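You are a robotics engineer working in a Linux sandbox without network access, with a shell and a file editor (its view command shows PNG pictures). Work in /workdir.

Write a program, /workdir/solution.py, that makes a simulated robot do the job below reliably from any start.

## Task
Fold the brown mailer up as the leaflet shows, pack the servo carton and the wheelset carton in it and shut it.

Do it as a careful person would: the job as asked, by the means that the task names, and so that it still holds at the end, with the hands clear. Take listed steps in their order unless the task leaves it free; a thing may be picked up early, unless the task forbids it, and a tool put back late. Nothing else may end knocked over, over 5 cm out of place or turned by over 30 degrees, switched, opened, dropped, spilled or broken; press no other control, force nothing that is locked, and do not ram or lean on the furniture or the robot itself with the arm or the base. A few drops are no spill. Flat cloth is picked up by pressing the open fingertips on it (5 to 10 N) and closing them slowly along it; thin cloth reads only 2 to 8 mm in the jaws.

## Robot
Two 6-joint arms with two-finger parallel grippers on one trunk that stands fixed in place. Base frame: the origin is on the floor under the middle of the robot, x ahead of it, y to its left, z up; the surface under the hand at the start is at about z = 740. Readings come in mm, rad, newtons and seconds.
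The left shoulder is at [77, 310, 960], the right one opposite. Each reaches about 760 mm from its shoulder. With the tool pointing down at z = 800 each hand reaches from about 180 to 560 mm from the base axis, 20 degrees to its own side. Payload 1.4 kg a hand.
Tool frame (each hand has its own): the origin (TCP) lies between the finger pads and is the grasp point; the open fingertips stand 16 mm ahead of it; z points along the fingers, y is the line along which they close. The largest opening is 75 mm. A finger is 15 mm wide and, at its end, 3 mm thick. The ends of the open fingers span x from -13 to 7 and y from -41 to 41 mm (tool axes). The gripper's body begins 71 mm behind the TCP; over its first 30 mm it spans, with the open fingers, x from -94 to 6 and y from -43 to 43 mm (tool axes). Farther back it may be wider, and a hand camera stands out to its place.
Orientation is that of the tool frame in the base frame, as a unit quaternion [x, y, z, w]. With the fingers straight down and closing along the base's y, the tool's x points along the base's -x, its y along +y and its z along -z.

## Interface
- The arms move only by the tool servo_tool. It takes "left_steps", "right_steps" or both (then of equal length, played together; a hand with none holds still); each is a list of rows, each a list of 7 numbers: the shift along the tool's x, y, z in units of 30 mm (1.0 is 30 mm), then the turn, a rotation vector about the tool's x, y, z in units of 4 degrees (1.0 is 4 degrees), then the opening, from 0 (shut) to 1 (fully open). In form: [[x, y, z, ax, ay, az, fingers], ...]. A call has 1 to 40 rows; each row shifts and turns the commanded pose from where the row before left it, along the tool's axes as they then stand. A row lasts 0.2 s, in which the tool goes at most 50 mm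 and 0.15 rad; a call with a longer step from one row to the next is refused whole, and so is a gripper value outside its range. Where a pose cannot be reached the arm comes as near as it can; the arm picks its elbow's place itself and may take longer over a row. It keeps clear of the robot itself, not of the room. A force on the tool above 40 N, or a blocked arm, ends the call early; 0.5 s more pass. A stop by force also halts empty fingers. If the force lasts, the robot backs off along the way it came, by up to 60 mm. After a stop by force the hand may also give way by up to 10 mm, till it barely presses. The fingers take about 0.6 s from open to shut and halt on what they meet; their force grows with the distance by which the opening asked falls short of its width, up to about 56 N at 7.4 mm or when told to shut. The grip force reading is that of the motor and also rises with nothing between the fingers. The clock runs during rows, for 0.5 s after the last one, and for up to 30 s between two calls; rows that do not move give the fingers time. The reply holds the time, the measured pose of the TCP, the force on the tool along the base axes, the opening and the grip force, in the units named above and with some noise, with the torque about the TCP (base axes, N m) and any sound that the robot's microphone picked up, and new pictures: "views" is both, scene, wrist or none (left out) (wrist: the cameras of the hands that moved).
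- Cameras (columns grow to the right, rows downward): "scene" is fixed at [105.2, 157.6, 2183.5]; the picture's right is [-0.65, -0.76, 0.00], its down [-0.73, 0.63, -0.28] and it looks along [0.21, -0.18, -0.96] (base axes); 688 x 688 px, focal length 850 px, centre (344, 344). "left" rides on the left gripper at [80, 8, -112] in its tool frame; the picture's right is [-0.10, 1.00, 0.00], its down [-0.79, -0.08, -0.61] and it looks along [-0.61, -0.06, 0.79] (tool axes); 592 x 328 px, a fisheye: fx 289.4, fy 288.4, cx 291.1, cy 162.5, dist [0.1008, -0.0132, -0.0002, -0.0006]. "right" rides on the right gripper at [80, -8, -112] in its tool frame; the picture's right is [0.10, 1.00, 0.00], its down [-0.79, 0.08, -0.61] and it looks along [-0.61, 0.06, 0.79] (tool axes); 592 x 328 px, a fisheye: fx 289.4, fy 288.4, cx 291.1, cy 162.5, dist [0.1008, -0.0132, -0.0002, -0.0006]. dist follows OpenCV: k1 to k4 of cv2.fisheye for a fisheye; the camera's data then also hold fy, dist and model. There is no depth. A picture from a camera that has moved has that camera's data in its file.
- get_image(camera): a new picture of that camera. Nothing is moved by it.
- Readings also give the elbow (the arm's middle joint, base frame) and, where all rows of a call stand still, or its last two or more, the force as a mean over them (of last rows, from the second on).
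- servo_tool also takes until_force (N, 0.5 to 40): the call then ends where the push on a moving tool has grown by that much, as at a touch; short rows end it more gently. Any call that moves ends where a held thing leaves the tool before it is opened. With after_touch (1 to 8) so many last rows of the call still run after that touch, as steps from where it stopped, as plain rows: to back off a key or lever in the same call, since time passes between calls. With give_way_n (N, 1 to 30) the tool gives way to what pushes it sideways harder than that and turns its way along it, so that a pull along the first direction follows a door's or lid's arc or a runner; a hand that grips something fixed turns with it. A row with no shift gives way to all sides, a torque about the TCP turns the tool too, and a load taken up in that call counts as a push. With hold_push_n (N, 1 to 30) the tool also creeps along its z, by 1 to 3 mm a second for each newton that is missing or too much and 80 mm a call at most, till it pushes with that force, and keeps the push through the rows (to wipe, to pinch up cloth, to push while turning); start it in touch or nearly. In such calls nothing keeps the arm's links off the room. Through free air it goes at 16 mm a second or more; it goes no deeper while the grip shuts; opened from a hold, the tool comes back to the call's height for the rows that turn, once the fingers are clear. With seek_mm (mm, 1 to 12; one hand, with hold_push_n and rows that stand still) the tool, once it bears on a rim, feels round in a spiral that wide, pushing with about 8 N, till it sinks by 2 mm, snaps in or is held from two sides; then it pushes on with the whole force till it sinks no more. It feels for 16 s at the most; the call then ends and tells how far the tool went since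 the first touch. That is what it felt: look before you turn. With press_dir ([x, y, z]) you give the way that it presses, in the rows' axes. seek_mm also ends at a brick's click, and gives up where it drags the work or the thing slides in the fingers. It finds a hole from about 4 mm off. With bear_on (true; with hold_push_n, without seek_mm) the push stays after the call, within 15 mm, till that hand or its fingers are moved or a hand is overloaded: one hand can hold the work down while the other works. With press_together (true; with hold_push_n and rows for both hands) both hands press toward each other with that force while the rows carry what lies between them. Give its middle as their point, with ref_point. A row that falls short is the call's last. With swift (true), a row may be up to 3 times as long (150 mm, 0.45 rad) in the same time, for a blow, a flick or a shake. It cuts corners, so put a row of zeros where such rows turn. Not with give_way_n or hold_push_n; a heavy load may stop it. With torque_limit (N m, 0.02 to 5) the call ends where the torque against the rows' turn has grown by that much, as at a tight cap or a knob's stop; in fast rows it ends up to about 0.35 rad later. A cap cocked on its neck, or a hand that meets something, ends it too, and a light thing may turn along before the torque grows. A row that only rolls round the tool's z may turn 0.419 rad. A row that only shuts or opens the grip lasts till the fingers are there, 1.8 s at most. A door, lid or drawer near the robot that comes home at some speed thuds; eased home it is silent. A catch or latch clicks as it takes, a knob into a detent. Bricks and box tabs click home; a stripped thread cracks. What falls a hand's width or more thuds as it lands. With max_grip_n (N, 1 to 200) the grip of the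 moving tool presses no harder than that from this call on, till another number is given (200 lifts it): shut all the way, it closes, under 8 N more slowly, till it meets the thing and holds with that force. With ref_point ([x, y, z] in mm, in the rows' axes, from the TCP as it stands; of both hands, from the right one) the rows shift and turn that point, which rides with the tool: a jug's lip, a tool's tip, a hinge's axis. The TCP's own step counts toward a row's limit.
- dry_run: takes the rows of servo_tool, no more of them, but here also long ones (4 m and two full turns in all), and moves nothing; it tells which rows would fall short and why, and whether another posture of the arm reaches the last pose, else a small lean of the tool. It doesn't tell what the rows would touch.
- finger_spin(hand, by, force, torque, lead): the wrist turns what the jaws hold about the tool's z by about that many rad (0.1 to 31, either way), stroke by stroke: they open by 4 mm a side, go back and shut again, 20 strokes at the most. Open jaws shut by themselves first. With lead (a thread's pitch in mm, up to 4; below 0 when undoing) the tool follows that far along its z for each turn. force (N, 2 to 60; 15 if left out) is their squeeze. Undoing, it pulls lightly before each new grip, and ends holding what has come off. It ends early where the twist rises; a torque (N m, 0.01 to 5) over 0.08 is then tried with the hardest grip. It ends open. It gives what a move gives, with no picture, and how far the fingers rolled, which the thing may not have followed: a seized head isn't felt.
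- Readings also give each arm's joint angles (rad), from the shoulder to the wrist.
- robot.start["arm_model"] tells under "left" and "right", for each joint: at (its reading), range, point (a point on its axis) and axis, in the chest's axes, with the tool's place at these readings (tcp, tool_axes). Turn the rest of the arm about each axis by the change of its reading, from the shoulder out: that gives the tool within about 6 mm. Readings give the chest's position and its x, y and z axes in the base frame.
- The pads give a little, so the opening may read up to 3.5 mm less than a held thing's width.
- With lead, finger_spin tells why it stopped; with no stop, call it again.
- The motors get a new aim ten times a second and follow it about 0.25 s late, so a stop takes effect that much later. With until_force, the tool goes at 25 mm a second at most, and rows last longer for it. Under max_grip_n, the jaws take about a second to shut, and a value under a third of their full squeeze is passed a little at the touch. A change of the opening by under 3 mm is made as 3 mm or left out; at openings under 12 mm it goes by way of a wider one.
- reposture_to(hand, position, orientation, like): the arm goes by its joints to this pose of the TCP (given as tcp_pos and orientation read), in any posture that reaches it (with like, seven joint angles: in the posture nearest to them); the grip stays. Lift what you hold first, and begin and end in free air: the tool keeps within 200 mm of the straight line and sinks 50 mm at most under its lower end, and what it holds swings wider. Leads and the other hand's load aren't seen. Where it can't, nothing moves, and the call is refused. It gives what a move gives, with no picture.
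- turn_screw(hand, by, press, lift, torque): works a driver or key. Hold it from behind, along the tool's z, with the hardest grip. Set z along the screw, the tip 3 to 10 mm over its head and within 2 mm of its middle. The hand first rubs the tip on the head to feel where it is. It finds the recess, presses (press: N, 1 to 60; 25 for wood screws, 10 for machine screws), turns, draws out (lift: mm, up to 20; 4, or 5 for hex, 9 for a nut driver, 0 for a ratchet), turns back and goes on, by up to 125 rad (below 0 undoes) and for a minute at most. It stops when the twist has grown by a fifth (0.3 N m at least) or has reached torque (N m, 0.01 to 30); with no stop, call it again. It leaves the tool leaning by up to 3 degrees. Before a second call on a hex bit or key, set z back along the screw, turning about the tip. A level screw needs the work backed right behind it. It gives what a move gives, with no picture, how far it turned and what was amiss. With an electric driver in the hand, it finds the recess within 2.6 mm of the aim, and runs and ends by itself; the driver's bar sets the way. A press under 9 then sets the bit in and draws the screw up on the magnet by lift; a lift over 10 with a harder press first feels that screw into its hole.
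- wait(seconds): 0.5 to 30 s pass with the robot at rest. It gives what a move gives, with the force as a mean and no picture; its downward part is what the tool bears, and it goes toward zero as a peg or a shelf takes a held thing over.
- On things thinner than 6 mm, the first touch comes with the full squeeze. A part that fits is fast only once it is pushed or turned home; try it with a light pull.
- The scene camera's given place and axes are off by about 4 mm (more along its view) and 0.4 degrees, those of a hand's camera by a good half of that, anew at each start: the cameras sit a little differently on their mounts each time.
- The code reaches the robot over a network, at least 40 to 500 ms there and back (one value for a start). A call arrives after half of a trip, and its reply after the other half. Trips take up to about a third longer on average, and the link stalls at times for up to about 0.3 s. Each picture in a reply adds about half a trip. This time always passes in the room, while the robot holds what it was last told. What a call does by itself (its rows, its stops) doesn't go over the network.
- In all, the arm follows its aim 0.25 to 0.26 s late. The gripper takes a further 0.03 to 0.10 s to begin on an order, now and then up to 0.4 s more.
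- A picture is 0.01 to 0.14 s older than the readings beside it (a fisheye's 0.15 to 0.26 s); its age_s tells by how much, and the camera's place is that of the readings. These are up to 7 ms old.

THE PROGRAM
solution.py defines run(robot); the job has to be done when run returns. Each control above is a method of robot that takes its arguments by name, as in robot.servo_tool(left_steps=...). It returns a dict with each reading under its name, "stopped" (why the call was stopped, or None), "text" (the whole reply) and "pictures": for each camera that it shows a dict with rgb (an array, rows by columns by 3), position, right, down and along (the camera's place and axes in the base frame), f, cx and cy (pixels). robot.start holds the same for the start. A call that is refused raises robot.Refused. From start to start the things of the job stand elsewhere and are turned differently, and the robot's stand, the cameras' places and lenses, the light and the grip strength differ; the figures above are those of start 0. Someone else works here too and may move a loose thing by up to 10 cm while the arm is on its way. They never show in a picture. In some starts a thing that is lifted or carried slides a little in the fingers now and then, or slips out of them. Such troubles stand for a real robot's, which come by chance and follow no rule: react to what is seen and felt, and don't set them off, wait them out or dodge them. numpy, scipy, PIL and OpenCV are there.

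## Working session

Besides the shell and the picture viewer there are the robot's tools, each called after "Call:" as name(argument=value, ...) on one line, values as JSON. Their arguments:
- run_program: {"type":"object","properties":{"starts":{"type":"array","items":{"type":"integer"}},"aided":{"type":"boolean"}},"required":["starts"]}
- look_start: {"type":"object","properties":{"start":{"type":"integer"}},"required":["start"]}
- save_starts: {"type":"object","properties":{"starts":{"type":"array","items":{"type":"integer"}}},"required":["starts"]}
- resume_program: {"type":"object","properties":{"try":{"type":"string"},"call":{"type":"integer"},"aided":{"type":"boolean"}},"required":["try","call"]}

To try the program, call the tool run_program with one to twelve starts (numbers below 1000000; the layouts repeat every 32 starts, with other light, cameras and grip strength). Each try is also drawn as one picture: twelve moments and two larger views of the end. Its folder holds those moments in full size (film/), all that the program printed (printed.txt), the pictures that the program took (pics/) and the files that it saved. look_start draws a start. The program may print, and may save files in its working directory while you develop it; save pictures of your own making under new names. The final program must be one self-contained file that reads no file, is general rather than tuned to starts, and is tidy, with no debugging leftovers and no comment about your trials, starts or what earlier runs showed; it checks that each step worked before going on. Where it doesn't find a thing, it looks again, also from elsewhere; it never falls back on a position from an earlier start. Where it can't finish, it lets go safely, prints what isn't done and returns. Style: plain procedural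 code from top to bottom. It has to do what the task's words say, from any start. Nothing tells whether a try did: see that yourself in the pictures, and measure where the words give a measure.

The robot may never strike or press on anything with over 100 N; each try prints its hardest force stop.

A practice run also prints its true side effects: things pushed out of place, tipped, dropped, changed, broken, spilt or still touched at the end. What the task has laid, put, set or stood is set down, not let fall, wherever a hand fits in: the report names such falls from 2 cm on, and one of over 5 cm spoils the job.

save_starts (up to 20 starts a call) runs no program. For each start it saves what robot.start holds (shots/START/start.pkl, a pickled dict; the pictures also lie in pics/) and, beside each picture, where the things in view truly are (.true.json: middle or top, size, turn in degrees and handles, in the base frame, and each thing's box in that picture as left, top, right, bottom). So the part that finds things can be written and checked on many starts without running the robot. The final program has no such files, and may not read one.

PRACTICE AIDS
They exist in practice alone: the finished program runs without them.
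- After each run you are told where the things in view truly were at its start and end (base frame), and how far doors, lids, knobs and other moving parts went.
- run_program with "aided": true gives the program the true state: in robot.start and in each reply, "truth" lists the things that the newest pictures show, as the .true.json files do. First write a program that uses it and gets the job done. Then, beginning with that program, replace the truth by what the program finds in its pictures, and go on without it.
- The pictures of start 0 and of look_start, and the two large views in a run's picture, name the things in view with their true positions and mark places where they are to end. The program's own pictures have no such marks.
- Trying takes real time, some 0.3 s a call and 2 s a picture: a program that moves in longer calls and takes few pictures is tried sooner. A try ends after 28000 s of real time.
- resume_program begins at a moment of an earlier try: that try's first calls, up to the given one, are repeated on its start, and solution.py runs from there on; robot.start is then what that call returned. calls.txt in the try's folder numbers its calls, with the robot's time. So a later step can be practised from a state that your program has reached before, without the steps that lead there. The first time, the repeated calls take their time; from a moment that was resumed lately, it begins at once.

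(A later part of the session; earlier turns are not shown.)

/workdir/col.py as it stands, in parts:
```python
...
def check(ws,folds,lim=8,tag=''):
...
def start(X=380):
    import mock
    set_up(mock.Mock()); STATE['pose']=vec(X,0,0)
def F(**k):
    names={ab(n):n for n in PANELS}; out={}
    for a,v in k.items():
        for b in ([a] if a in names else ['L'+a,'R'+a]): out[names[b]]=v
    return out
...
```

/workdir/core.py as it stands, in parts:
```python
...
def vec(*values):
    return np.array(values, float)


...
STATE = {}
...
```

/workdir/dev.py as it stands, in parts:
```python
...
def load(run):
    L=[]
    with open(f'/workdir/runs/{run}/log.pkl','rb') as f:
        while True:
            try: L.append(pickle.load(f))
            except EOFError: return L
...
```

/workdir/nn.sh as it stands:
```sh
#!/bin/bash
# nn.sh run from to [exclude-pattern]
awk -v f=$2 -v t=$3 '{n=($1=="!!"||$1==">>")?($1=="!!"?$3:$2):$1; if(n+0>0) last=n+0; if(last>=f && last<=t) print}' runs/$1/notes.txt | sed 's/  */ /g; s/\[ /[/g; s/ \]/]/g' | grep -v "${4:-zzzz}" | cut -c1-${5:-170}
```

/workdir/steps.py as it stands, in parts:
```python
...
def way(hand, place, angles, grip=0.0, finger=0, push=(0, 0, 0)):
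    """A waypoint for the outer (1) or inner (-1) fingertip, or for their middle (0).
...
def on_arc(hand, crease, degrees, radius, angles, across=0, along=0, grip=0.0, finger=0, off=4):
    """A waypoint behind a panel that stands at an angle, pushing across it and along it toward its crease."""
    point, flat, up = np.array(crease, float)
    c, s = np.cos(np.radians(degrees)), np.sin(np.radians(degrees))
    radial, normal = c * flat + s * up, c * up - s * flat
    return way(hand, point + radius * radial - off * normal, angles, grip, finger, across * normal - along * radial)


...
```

```bash
cd /workdir && python3 sheet.py 049_start15 536 548 sr 4 536,538,540,541,542,543,544,545 && ./nn.sh 049_start15 545 999; ./nn.sh 049_start2 205 999 " roll \| short \| before \|eased\|hover\|took\|slid\|look\|palm" 150
```

```text
545 970 shut r [-31.9 -3.6 124.] f [-0. 0.2 1.2]
207 405 flap polar 149 34 r [39.7 55.6 26.4] f [-0.5 2. 0.9]
210 412 nudged r [40.4 115.1 120.4] f [-0.8 1.6 1.]
216 ~ FW=82
222 ~ BW=79
225 435 ear pinched 2.4 l [22.7 88.8 18.5] f [-1.3 0.1 2.9]
226 ~ BW=82 LBE=90
229 ~ L=-2 LBE=87 LFE=88
233 ~ L=3
234 ~ LBE=89
234 452 edge r [0.4 189.3 1.7] f [0.4 0.2 2.]
235 454 peel 16 polar 24 95 r [3.4 175.2 38.] f [-0.4 0.9 -1.3]
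241 463 edge r [-2. 221.8 -2.3] f [0.5 -6.6 0.5]
242 465 peel 16 polar 16 122 r [-9.1 204.8 31.8] f [0.7 -4.6 -1.1]
243 466 peel 28 polar 31 106 r [-0.9 178.5 51.9] f [0.2 -1.4 1.5]
244 ~ RWT=2 RIW=2 BW=84 LBE=92 LFE=91
249 ~ RWT=1 LBE=94 LFE=94
249 475 under r [-3. 200.8 4.] f [-0.4 1.9 2.8]
250 478 up polar 89 103 r [-2.9 89.9 105.] f [0. 0.6 0.1]
251 ~ RWT=2
252 ~ BW=92 RLW=-3 LBE=90 LFE=90
252 482 righted l [12.3 87.2 7.6] f [-0.1 0.5 -13.8]
253 ~ RLW=-2
254 ~ RFE=98
255 ~ RFE=89 FW=81 LOW=1
256 ~ RBE=88 RFE=95 LBE=88 LFE=86
257 ~ RBE=78 RFE=89 LBE=86 LFE=84
258 ~ RFE=82 LFE=82
258 495 squeezed 35: 2.2 gf 33.1 r [17.3 89.8 7.2] f [1.2 -0.3 0.6]
259 ~ LBE=85
263 ~ BW=80 LOW=0
265 ~ TF=1
272 ~ LBE=89
272 518 ear pinched 2.2 l [22.8 89.3 17.7] f [-0.3 0. 0.7]
273 ~ BW=83
283 ~ RFE=89
284 ~ RFE=111
285 ~ RBE=79 RFE=129
286 ~ RBE=83 RFE=146
287 542 flap polar 141 38 r [-30.4 55.3 22.7] f [-1. 0.9 1.]
288 ~ RFE=89
297 ~ RBE=88
298 ~ RBE=105
299 ~ RBE=123
300 ~ RBE=149
301 ~ RBE=150 LBE=87
301 567 flap polar 148 33 r [38.5 57.1 25.9] f [0.6 0. 0.2]
302 ~ RBE=89
304 ~ RLW=12 L=7 LBE=93 LFE=89
304 574 nudged r [40. 116.7 121.8] f [-0.8 0.4 0.3]
306 ~ RLW=1 L=5
317 ~ RBE=103
318 ~ RBE=122 LBE=90
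319 ~ RBE=137 LBE=89
320 ~ RBE=139
320 602 flap polar 147 34 r [36.3 56.4 21.9] f [0.6 -0.3 0.4]
321 ~ RBE=89
323 ~ RLW=6 L=4 LBE=101 LFE=97
323 610 nudged r [38.4 114.5 120.7] f [-1. 1.9 0.9]
325 ~ RLW=1
329 ~ L=3 FW=80 LBE=94 LFE=90
333 ~ RWT=0 RIW=-0
334 ~ RWT=1
334 631 edge r [4.7 189.9 2.2] f [0.5 0.7 3.8]
335 633 peel 16 polar 24 93 r [7.4 173.1 37.9] f [-0.3 2.2 2.7]
336 ~ RWT=2 RIW=2
341 642 edge r [-2.5 219.9 -2.2] f [0.8 -6.3 0.7]
342 644 peel 16 polar 18 117 r [-2.1 199.8 32.] f [-0.2 -3.6 -0.6]
343 645 peel 28 polar 33 108 r [2.7 178.5 55.8] f [-0.2 -1.5 -0.4]
344 ~ RWT=14 RIW=8 LBE=96 LFE=92
349 ~ RWT=15 RIW=9
349 654 under r [-3.3 200.8 5.4] f [0.2 -0. 0.2]
350 ~ ROW=76 RWT=24 RIW=14
350 657 up polar 89 105 r [-4.8 89.7 106.2] f [0.6 0.5 0.4]
351 ~ ROW=78 RWT=25
352 ~ RWT=23 BW=82 LBE=89 LFE=81
352 662 righted l [17.2 88.2 20.4] f [2.2 -0.8 -14.8]
353 ~ RWT=26 RFE=90
354 ~ RBE=109 RWT=37 RIW=22 RFE=104 LFE=80
355 ~ RBE=110 RWT=76 RIW=24 LBE=87
356 ~ RBE=96 RWT=72 RIW=71 RFE=97 LFE=78
!! stopped 356 stopped in row 6 (right hand): the held thing left the tool; the commanded pose is now the measured one
358 ~ RBE=92 RWT=69 RIW=92 RFE=92
359 ~ RBE=90 RIW=111 RFE=90
359 674 squeezed 35: 8.8 gf 34.8 r [23.1 84.7 10.7] f [1.5 -0.2 -0.8]
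360 ~ RWT=64 RIW=110
361 ~ RIW=116
362 ~ RWT=65 RIW=114
363 ~ RWT=66
364 ~ RIW=113
367 ~ LBE=86 LFE=77
367 691 squeezed 35: 8.8 gf 34.8 r [33. 83.5 21.4] f [1. -0.5 -3.8]
368 ~ LBE=87
369 ~ RWT=64 RIW=115 FW=81 LLW=-0
regain left False [26.3 -12.4 27.8]
regained [4.3 -4.1 -0.5]
380 ~ FW=85
380 713 pinched 2.8 l [-58.9 49.7 44.6] f [-0.9 1.2 4.]
381 ~ FW=89
383 ~ RIW=110
384 ~ RWT=66 RIW=114
385 ~ RWT=70 RIW=110 FW=91
386 ~ RWT=73 RIW=107
387 ~ RWT=81 RIW=100
 >> 387 ['heard: click, click']
389 ~ RWT=82 BW=86 RLW=-0 L=-4 FW=90
389 730 squeezed 35: 8.8 gf 30.0 r [28.3 83.8 16.7] f [1.6 -0.4 -4.]
390 ~ RWT=81
392 ~ BW=88 L=0
396 ~ ROW=90
404 757 pinched 2.8 r [-56.2 50.4 46.1] f [0.4 -0.4 -1.2]
411 ~ BW=84 L=-10
415 ~ BW=88 L=-1
416 778 edge l [-3.5 220.5 -3.3] f [0.4 -6.5 -1.6]
417 779 peel 16 polar 17 126 l [0.3 208.9 33.2] f [-0.5 -5.4 -1.5]
418 780 peel 28 polar 32 110 l [6.9 181.5 54.9] f [-0.7 -2. 0.1]
419 ~ LIW=17 LWT=6
423 788 under l [-4.3 202.4 5.] f [0.3 -0.1 0.2]
424 ~ LOW=2 LFE=79 LWT=5
424 791 up polar 87 104 l [-1.8 93.4 105.3] f [1.2 -2.2 -1.4]
427 ~ LFE=93
429 ~ LBE=78
430 ~ LBE=55 LFE=90
431 ~ LBE=64
431 804 squeezed 35: 0.0 gf 11.7 l [22.2 84.1 9.6] f [1.1 0.2 -0.9]
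432 ~ LBE=39
434 ~ LBE=66
446 831 pinched 2.8 r [-53.7 50. 46.3] f [0.2 -0.1 -0.5]
459 ~ LBE=67 LFE=110
460 ~ LBE=80 LFE=130
461 ~ LBE=92 LFE=145
462 ~ LBE=89 LFE=147
462 857 flap polar 143 36 l [-32.3 55.7 24.3] f [-0.3 -0.1 0.6]
463 ~ LBE=84 LFE=90
472 ~ LBE=86
473 ~ LBE=106
474 ~ LBE=130
475 ~ LBE=162
476 ~ LBE=165
476 880 flap polar 147 35 l [35. 55.7 22.1] f [0.9 -0.2 0.3]
477 ~ LBE=98
479 ~ BW=91 L=4 FW=91 LLW=10
479 888 nudged l [38.7 116.8 121.1] f [-0.7 0.7 0.4]
481 ~ L=2 LLW=2
485 ~ BW=85 L=-10 FW=90
489 ~ BW=88 L=-1 LOW=-0 LIW=5 LWT=-0
490 ~ LIW=7
490 909 edge l [-1.1 217.5 -3.] f [0.3 -5.9 -1.3]
491 911 peel 16 polar 21 111 l [1.8 191.3 36.7] f [-0.2 -2.3 -2.1]
492 ~ LIW=8 LWT=1
496 ~ LIW=5 LWT=-0
497 ~ LIW=6
497 920 edge l [-2.9 218.1 -2.9] f [0.5 -5.8 0.7]
498 922 peel 16 polar 21 112 l [-0.3 192. 37.5] f [-0.1 -2.3 -1.2]
499 923 peel 28 polar 33 109 l [6. 179.9 55.4] f [-0.8 -1.5 -0.4]
500 ~ LOW=4 LIW=18 LWT=7
506 933 under l [-2.8 201.3 5.1] f [-0.3 0.2 0.5]
507 ~ LOW=69 LIW=34 LWT=17 LLW=0
507 937 up polar 89 105 l [-5.6 90.3 106.] f [0.2 0.3 -0.1]
508 ~ LOW=71
509 ~ LOW=85 LIW=32
510 ~ LOW=90 LIW=41 LWT=20
511 ~ LIW=50 LWT=54
512 ~ LBE=96 LWT=91
513 ~ LBE=92 LIW=61 LWT=99
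514 ~ LBE=90 LIW=110 LWT=70
514 950 squeezed 35: 8.4 gf 37.1 l [19.4 83.3 13.] f [2.8 0. -3.]
516 ~ LIW=106 LWT=74
517 ~ BW=89 FW=91 LIW=99 LWT=82
 >> 517 ['heard: click, click']
518 ~ LIW=96 LWT=85
519 ~ LIW=92 LWT=88
521 ~ FW=90
521 965 squeezed 35: 8.8 gf 35.6 l [27.9 83.4 16.4] f [2.3 -0.5 -5.3]
541 1003 put 43.0 l [4.1 26.4 13.7] f [1. -0.2 -1.9]
packed [array([3.5, 27.1])]
558 1034 put 37.4 r [3.6 27.6 11.6] f [0.8 -0.2 -0.6]
packed [array([11.2, -24.1])]
573 1059 pinched 2.6 r [-54.5 49.2 46.4] f [0.3 0.5 1.3]
579 ~ LLW=9
580 ~ BW=91 FW=91 LLW=15
581 ~ L=10 LLW=28
582 ~ L=12 LLW=34
583 ~ L=15 LLW=23
584 ~ L=19 LLW=24
585 ~ L=21 LLW=34
586 ~ L=26 LLW=36
587 ~ L=27 LLW=34
587 1081 flap polar 171 36 l [51.2 41.3 119.4] f [0.3 -5.6 -2.1]
588 ~ L=13 LLW=16
596 ~ LLW=20
597 ~ L=16 LLW=22
598 ~ L=21 LLW=24
599 ~ L=24 LLW=21
600 ~ L=26 LLW=19
601 ~ L=28 LLW=27
602 ~ L=30 LLW=30
603 1108 flap polar 165 31 l [49.2 46.8 120.8] f [0.4 -5.6 -3.]
604 ~ L=15 LLW=17
612 ~ L=17 LLW=19
613 ~ L=19 LLW=22
614 ~ L=22 LLW=24
615 ~ L=25 LLW=21
616 ~ L=27 LLW=18
617 ~ L=29 LLW=26
618 ~ LLW=30
619 1135 flap polar 162 32 l [47.2 46.9 120.7] f [0.6 -5.7 -3.2]
620 ~ L=15 LLW=17
STOP the left lid wing does not stay in
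```

View /workdir/v/a.png

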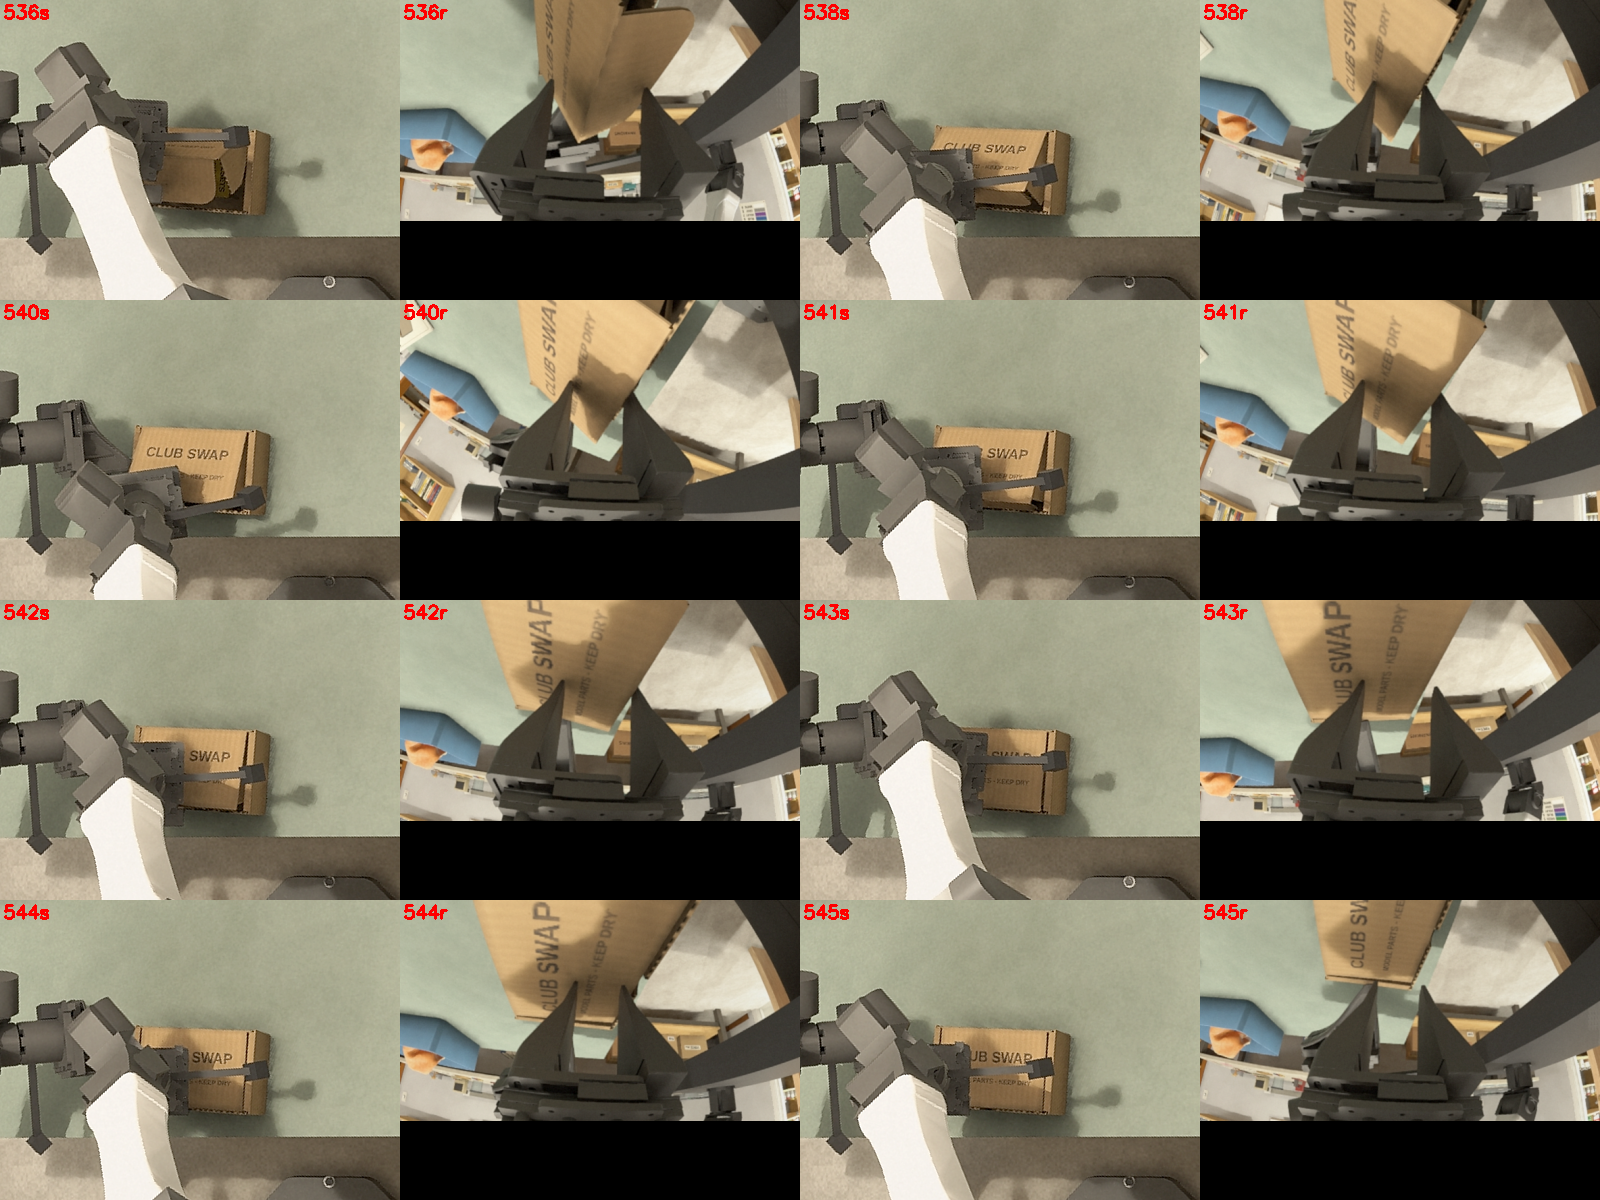

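```bash
cd /workdir && ./nn.sh 049_start15 440 479 "look" 130; ./nn.sh 049_start2 219 245 "short" 150 | grep "look\|edge\|eased"; ./nn.sh 049_start2 323 340 "short" 150 | grep "look\|edge\|eased"
```

```text
440 783 clamped 2.7 r [58. 57.5 119.4] f [0.3 -0. 0.1]
444 ~ L=-3
446 ~ BW=89 TF=10
446 792 17 polar -7 37 short [-13.8 -1.8 7.3] lead [-9.7 -1.3 5.1] give [-1.8 -0.1 0.2] MISS 2.3
447 ~ TF=30
447 794 35 polar 23 40 short [-10. -1.8 2.5] lead [-16. -2.5 3.7] give [-4.9 -0.5 -0.3]
448 ~ TF=60
448 795 53 polar 66 67 short [25.7 4.7 3.7] lead [1.6 0.8 1.3] give [-4.2 -0.5 0.2]
449 ~ L=-1 TF=57
449 796 71 polar 67 64 short [18.1 -0.3 -4.5] lead [13.8 0.7 -1.4] give [-1. -0.1 -0.1]
450 ~ L=3 TF=68
450 798 88 polar 80 58 short [15.4 -5.5 -3.4] lead [16. -3.2 0.4] give [2.1 0.3 -0.4]
451 ~ L=4 TF=91
451 800 106 polar 105 57 short [16. -8.8 7.4] lead [16. -9.3 10.5] give [5.8 -1.4 -0.8]
452 ~ TF=100
452 802 124 polar 118 53 short [14.7 -9.2 4.8] lead [16. -15.5 16.] give [8.2 -3.6 -0.6]
453 ~ TF=113
453 803 142 polar 137 53 short [15.1 -8.6 6.3] lead [16. -16. 16.] give [10.7 -6.2 -1.2]
454 ~ TF=122
454 808 flap polar 146 57 l [26.5 -5.6 123.8] f [5. -1.5 1.3]
455 ~ L=1 TF=66
456 ~ L=-1
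464 ~ L=-4
464 831 clamped 2.6 r [54.7 57.1 117.8] f [1.2 -1.1 -0.] MISS 5.8
470 840 17 polar 18 39 short [4.1 0.9 6.9] lead [2.9 0.6 4.9] give [-0.1 -0. -0.2] MISS 4.9
471 841 35 polar 34 47 short [4.8 0.4 0.1] lead [4.7 1.1 5.5] give [-0.7 0.8 -0.1]
472 ~ TF=68
472 842 53 polar 58 43 short [4.2 -2.2 8.1] lead [5.7 -0.3 12.4] give [-0.5 0.8 0.1]
473 ~ TF=80
473 844 71 polar 73 51 short [8.2 -5.2 5.1] lead [7.5 -3.6 16.] give [-0.5 0.8 0.2] MISS 2.2
474 ~ TF=89
474 845 88 polar 81 50 short [4.8 -2.4 -0.3] lead [5.6 -4.8 16.] give [-0.5 0.8 0.2]
475 ~ TF=102
475 847 106 polar 95 49 short [4.2 -2.2 -2.2] lead [3.4 -5.9 15.5] give [-0.6 0.8 0.2]
476 ~ L=-2 TF=118
476 849 124 polar 113 49 short [6.3 -3.5 -0.2] lead [2.9 -8. 15.8] give [1.2 0.2 0.7]
477 ~ L=-0 TF=132
477 850 142 polar 128 45 short [5.6 -2.5 -3.8] lead [1.9 -9.3 13.5] give [2.1 0.1 -0.2]
478 ~ L=2 TF=138
478 855 flap polar 137 43 l [29. -3.2 139.8] f [1.5 -0. 1.1]
479 ~ L=0 TF=81
219 look [417.5 -2.3 -0.4] err [4.5 2.7 -0.4] wrong 0 [] bw=81 | LBE=88.4 LFE=89.9 RBE=89.3 RFE=88.9
227 look [418. -0.3 0.2] err [4. 2.7 0.2] wrong 1 [] bw=83 | BW=82.3 FW=81.9 LBE=89.6 LFE=89.8 lid=5.1 RFE=88.8
229 442 eased r [80.3 59.2 150.5] f [0.7 0.3 0.1]
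234 452 edge r [0.4 189.3 1.7] f [0.4 0.2 2.]
237 look [423.4 4.2 3.2] err [4.4 3.2 0.2] wrong 0 [] bw=86 l=-1 | BW=83.1 FW=81.7 LBE=88.9 LFE=87.4 lid=2.9
241 463 edge r [-2. 221.8 -2.3] f [0.5 -6.6 0.5]
245 look [421.5 10.4 1.4] err [4.5 2.4 0.4] wrong 0 [] bw=87 l=-1 | BW=83.5 FW=81.6 LBE=91.7 LFE=90.8 lid=3.5 RIW=2.0 RWT=2.5
327 look [406.9 21.8 -5.2] err [4.9 1.8 -0.2] wrong 112 [148] bw=91 l=-6 row=2 rwt=3 riw=1 | BW=83.2 FW=79.9 LBE=101.4 LFE=96.8 lid=4.1 RIW=2.1 RWT=2.
329 621 eased r [81. 62.8 147.4] f [0.9 -0.3 -0.]
334 631 edge r [4.7 189.9 2.2] f [0.5 0.7 3.8]
337 look [416.9 17.8 2.7] err [3.9 2.8 0.7] wrong 55 [] bw=90 l=-7 row=2 rwt=1 riw=1 | BW=83.2 FW=79.8 LBE=93.9 LFE=89.9 lid=2.7 RIW=1.9 RWT=2.5
```

```bash
cd /workdir && python3 - <<'E'
import dev,numpy as np
L=dev.load('049_start15')
for n in (250,251,254,255,256,257,303,304,306):
    r=L[n][2]; print(n,list(L[n][1])[:2],np.round(r['left_tcp_pos'],1),r['left_contact_force'],r['stopped'])
print(L[255][2]['text'][:300])
E
cat > t.py <<'E'
from col import *
from steps import *
start(417)
def ear(hand, wall, out, grip=0.0, back=0, U=36,I=28):
    c, s = np.cos(np.radians(wall)), np.sin(np.radians(wall))
    up, inward = U + .8 * back, I + .3 * back
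    return way(hand, (54 + up * c - inward * s, out, 1.5 + up * s + inward * c), (0, wall - 50, 0), grip, 0)
for U,I in ((36,28),(34,30),(30,30)):
  print(U,I)
  for wall,BW,FW,g,b in ((80,80,82,.5,60),(80,80,82,.5,0),(80,80,82,.04,0),(76,80,82,.04,0),(86,84,82,.04,0),(94,92,82,.04,0),(94,92,90,.04,0)):
    check({'left':ear('left',wall,86,g,b,U,I)},F(BW=BW,FW=FW,FE=90,BE=90,lid=5),lim=12,tag=f'{wall} {BW} {FW} {g}')
print('tuck')
crease = (58, -5, 171), (0, 0, 1), (-1, 0, 0)
for X in (417,425):
  STATE['pose']=vec(X,0,0)
  for deg,ang,off in ((0,(58,-3,-3),28),(0,(55,3,-3),28),(0,(55,6,0),26),(0,(52,6,0),26),(18,(56,-1,2),6),(18,(54,5,3),6),(35,(54,2,8),6),(53,(50,8,20),6),(71,(40,17,38),6),(88,(27,27,58),6),(106,(12,32,76),6),(124,(-3,35,90),6),(142,(-15,35,90),6),(150,(-20,35,90),6)):
    check({'left':on_arc('left',crease,deg,42,ang,off=off),'right':way('right',(55,57,118),(3,68,90),.04)},F(BW=90,FW=90,FE=90,BE=90,OW=90,WT=90,IW=90,LLW=88,TF=deg),lim=9,tag=f'{deg} {ang}')
E
python3 t.py | sed 's/| r\[.*| gap/gap/'
```

```text
250 ['right_steps', 'max_grip_n'] [425.   86.9 775.2] [3.0, -1.2, 5.4] None
251 ['left_steps', 'views'] [419.   87.1 778.9] [2.0, -0.7, 20.1] None
254 ['right_steps', 'max_grip_n'] [421.   88.7 779.6] [2.7, 1.2, 17.4] None
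255 ['right_steps', 'max_grip_n'] [425.4  92.7 780.8] [-0.3, 2.0, 4.9] stopped in row 6 (right hand): the held thing left the tool; the commanded pose is now the measured one
256 ['right_steps', 'max_grip_n'] [426.   92.7 781.6] [0.3, 0.1, 1.8] None
257 ['right_steps', 'max_grip_n'] [426.   93.3 781.6] [0.0, 0.4, 2.6] None
303 ['left_steps', 'views'] [431.5 100.1 765.4] [3.1, -1.4, 12.3] None
304 ['right_steps', 'views'] [431.6 100.3 765.4] [2.1, -1.0, 13.5] None
306 ['right_steps', 'views'] [431.5 100.6 765.3] [2.6, -0.8, 12.4] None
t: 467.3
left_tcp_pos: [425.4, 92.7, 780.8]
left_orientation: [-0.009, 0.923, 0.006, 0.385]
left_contact_force: [-0.3, 2.0, 4.9]
left_torque: [-0.01, 0.72, 0.09]
left_width: 2.3
left_grip_force: 30.9
left_joint angles: [0.646, 0.52, 0.0, 2.218, -0.265, 2.028, 0.504]
left_elbow: [181.0, 209.0, 1189.0
36 28
80 80 82 0.5 l[33, 26, 106, 22, 106, 30] inner:TF10
80 80 82 0.5 l[32, 33, 107, 13, 106, 29] outer:LLW0 inner:lid0,TF11,LLW10 body:lid0,TF5,LLW1 arm:TF11
80 80 82 0.04 l[32, 33, 107, 13, 106, 29] outer-tip:LBE1 outer:lid10,LBE1,LLW0 inner-tip:LBE0 inner:lid0,TF11,LBE0,LLW0 body:lid0,TF5,LLW1 arm:TF11
76 80 82 0.04 l[31, 36, 102, 20, 103, 29] outer-tip:LBE1 outer:lid10,LBE1,LLW0 inner-tip:LBE0 inner:lid0,TF12,LBE0,LLW0 body:lid0,TF0,LLW2 arm:TF-4
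86 84 82 0.04 l[34, 31, 115, 3, 109, 29] outer-tip:LBE1 outer:lid11,LBE1,LLW2 inner-tip:LBE0 inner:lid2,LBE0,LLW2 body:lid6,TF7,LLW6 arm:TF20
94 92 82 0.04 l[37, 30, 124, -12, 115, 28] outer-tip:LBE1 outer:lid11,LFE3,LBE1,LLW2 inner-tip:LBE0 inner:lid2,LFE3,LBE0,LLW2 body:lid6,TF7,LLW6 arm:TF20
94 92 90 0.04 l[37, 30, 124, -12, 115, 28] outer-tip:LFE11,LBE1 outer:lid11,LFE3,LBE1,LLW2 inner-tip:LFE11,LBE0 inner:lid2,LFE3,LBE0,LLW2 body:lid6,TF7,LLW6 arm:TF20
34 30
80 80 82 0.5 l[33, 26, 106, 22, 106, 30] 
80 80 82 0.5 l[33, 33, 108, 13, 106, 29] outer:LLW0 inner:lid0,LLW10 body:lid2,TF7,LLW2 arm:TF13
80 80 82 0.04 l[33, 33, 108, 13, 106, 29] outer-tip:LBE1 outer:lid10,LBE1,LLW0 inner-tip:LBE0 inner:lid0,LBE0,LLW0 body:lid2,TF7,LLW2 arm:TF13
76 80 82 0.04 l[31, 35, 103, 19, 103, 29] outer-tip:LBE1 outer:lid10,LBE1,LLW0 inner-tip:LBE0 inner:lid0,LBE0,LLW0 body:lid0,TF0,LLW0 arm:TF-3
86 84 82 0.04 l[34, 31, 116, 2, 109, 29] outer-tip:LBE1 outer:lid11,LFE12,LBE1,LLW4 inner-tip:LBE0 inner:lid4,LFE12,LBE0,LLW4 body:lid8,TF10,LLW8 arm:TF22
94 92 82 0.04 l[37, 30, 125, -12, 115, 28] outer-tip:LBE1 outer:lid11,LFE1,LBE1,LLW4 inner-tip:LBE0 inner:lid4,LFE1,LBE0,LLW4 body:lid8,TF10,LLW8
94 92 90 0.04 l[37, 30, 125, -12, 115, 28] outer-tip:LFE9,LBE1 outer:lid11,LFE1,LBE1,LLW4 inner-tip:LFE9,LBE0 inner:lid4,LFE0,LBE0,LLW4 body:lid8,TF10,LLW8
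30 30
80 80 82 0.5 l[33, 26, 107, 21, 106, 30] 
80 80 82 0.5 l[33, 34, 109, 12, 106, 29] outer:LLW0 inner:lid0,LLW10 body:lid3,TF8,LLW3 arm:TF13
80 80 82 0.04 l[33, 34, 109, 12, 106, 29] outer-tip:LBE1 outer:lid10,LBE1,LLW0 inner-tip:LBE0 inner:lid0,LBE0,LLW0 body:lid3,TF8,LLW3 arm:TF13
76 80 82 0.04 l[32, 36, 103, 19, 103, 29] outer-tip:LBE1 outer:lid10,LBE1,LLW0 inner-tip:LBE0 inner:lid0,LBE0,LLW0 body:lid0,TF0,LLW0 arm:TF-3
86 84 82 0.04 l[34, 32, 116, 1, 109, 29] outer-tip:LBE1 outer:lid11,LFE9,LBE1,LLW4 inner-tip:LBE0 inner:lid4,LFE9,LBE0,LLW4 body:lid8,LLW8 arm:TF22
94 92 82 0.04 l[37, 30, 125, -13, 115, 28] outer-tip:LBE1 outer:lid11,LFE1,LBE1,LLW4 inner-tip:LBE0 inner:lid4,LFE0,LBE0,LLW4 body:lid8,LLW8
94 92 90 0.04 l[37, 30, 125, -13, 115, 28] outer-tip:LFE9,LBE1 outer:lid11,LFE1,LBE1,LLW4 inner-tip:LFE9,LBE0 inner:lid4,LFE0,LBE0,LLW4 body:lid8,LLW8
tuck
0 (58, -3, -3) l[17, 52, 53, 50, 36, 31]  gap72 tip/tip
0 (55, 3, -3) l[18, 44, 65, 39, 42, 37]  gap72 tip/tip
0 (55, 6, 0) l[18, 43, 67, 38, 42, 36]  gap71 tip/tip
0 (52, 6, 0) l[19, 44, 64, 42, 45, 34]  gap71 tip/tip
18 (56, -1, 2) l[19, 45, 64, 49, 37, 27] outer-tip:TF0 outer:TF3 inner-tip:TF1 inner:TF5 gap72 tip/tip
18 (54, 5, 3) l[19, 39, 73, 40, 42, 32] outer-tip:TF0 outer:TF2 inner-tip:TF1 inner:TF3 gap72 tip/tip
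35 (54, 2, 8) l[20, 45, 63, 53, 38, 22] outer-tip:TF0 outer:TF6 inner-tip:TF1 inner:TF8 gap75 tip/tip
53 (50, 8, 20) l[21, 47, 58, 61, 41, 12] outer-tip:TF1 inner-tip:TF2 gap79 tip/tool
71 (40, 17, 38) l[25, 50, 51, 69, 48, -3] outer-tip:TF1 inner-tip:TF2 gap81 tip/tool
88 (27, 27, 58) l[28, 45, 57, 64, 55, -19] outer-tip:TF0 inner-tip:TF1 gap73 tool/tool
106 (12, 32, 76) l[31, 39, 67, 56, 60, -37] outer-tip:TF0 inner-tip:TF0 gap51 tool/tool
124 (-3, 35, 90) l[33, 32, 83, 42, 63, -53] outer-tip:TF0 outer:TF8 inner-tip:TF0 gap48 tip/tool
142 (-15, 35, 90) l[35, 26, 97, 24, 70, -54] outer-tip:TF0 outer:TF6 inner-tip:TF0 gap45 tip/tool
150 (-20, 35, 90) l[36, 24, 102, 17, 72, -55] outer-tip:TF0 outer:TF5 inner-tip:TF0 inner:TF9 gap46 tip/tool
0 (58, -3, -3) l[17, 55, 48, 53, 35, 31]  gap72 tip/tip
0 (55, 3, -3) l[18, 47, 61, 41, 42, 36]  gap72 tip/tip
0 (55, 6, 0) l[18, 45, 64, 40, 42, 35]  gap71 tip/tip
0 (52, 6, 0) l[19, 46, 60, 44, 45, 34]  gap71 tip/tip
18 (56, -1, 2) l[18, 48, 60, 52, 37, 27] outer-tip:TF0 outer:TF3 inner-tip:TF1 inner:TF5 gap72 tip/tip
18 (54, 5, 3) l[19, 41, 70, 41, 41, 31] outer-tip:TF0 outer:TF2 inner-tip:TF1 inner:TF3 gap72 tip/tip
35 (54, 2, 8) l[19, 47, 59, 55, 38, 21] outer-tip:TF0 outer:TF6 inner-tip:TF1 inner:TF8 gap75 tip/tip
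53 (50, 8, 20) l[21, 50, 53, 63, 41, 11] outer-tip:TF1 inner-tip:TF2 gap79 tip/tool
71 (40, 17, 38) l[24, 52, 45, 71, 48, -3] outer-tip:TF1 inner-tip:TF2 gap81 tip/tool
88 (27, 27, 58) l[28, 47, 53, 66, 55, -20] outer-tip:TF0 inner-tip:TF1 gap73 tool/tool
106 (12, 32, 76) l[31, 41, 64, 58, 60, -37] outer-tip:TF0 inner-tip:TF0 gap51 tool/tool
124 (-3, 35, 90) l[32, 34, 80, 43, 62, -53] outer-tip:TF0 outer:TF8 inner-tip:TF0 gap48 tip/tool
142 (-15, 35, 90) l[34, 27, 95, 25, 69, -54] outer-tip:TF0 outer:TF6 inner-tip:TF0 gap45 tip/tool
150 (-20, 35, 90) l[35, 26, 100, 18, 72, -55] outer-tip:TF0 outer:TF5 inner-tip:TF0 inner:TF9 gap46 tip/tool
```

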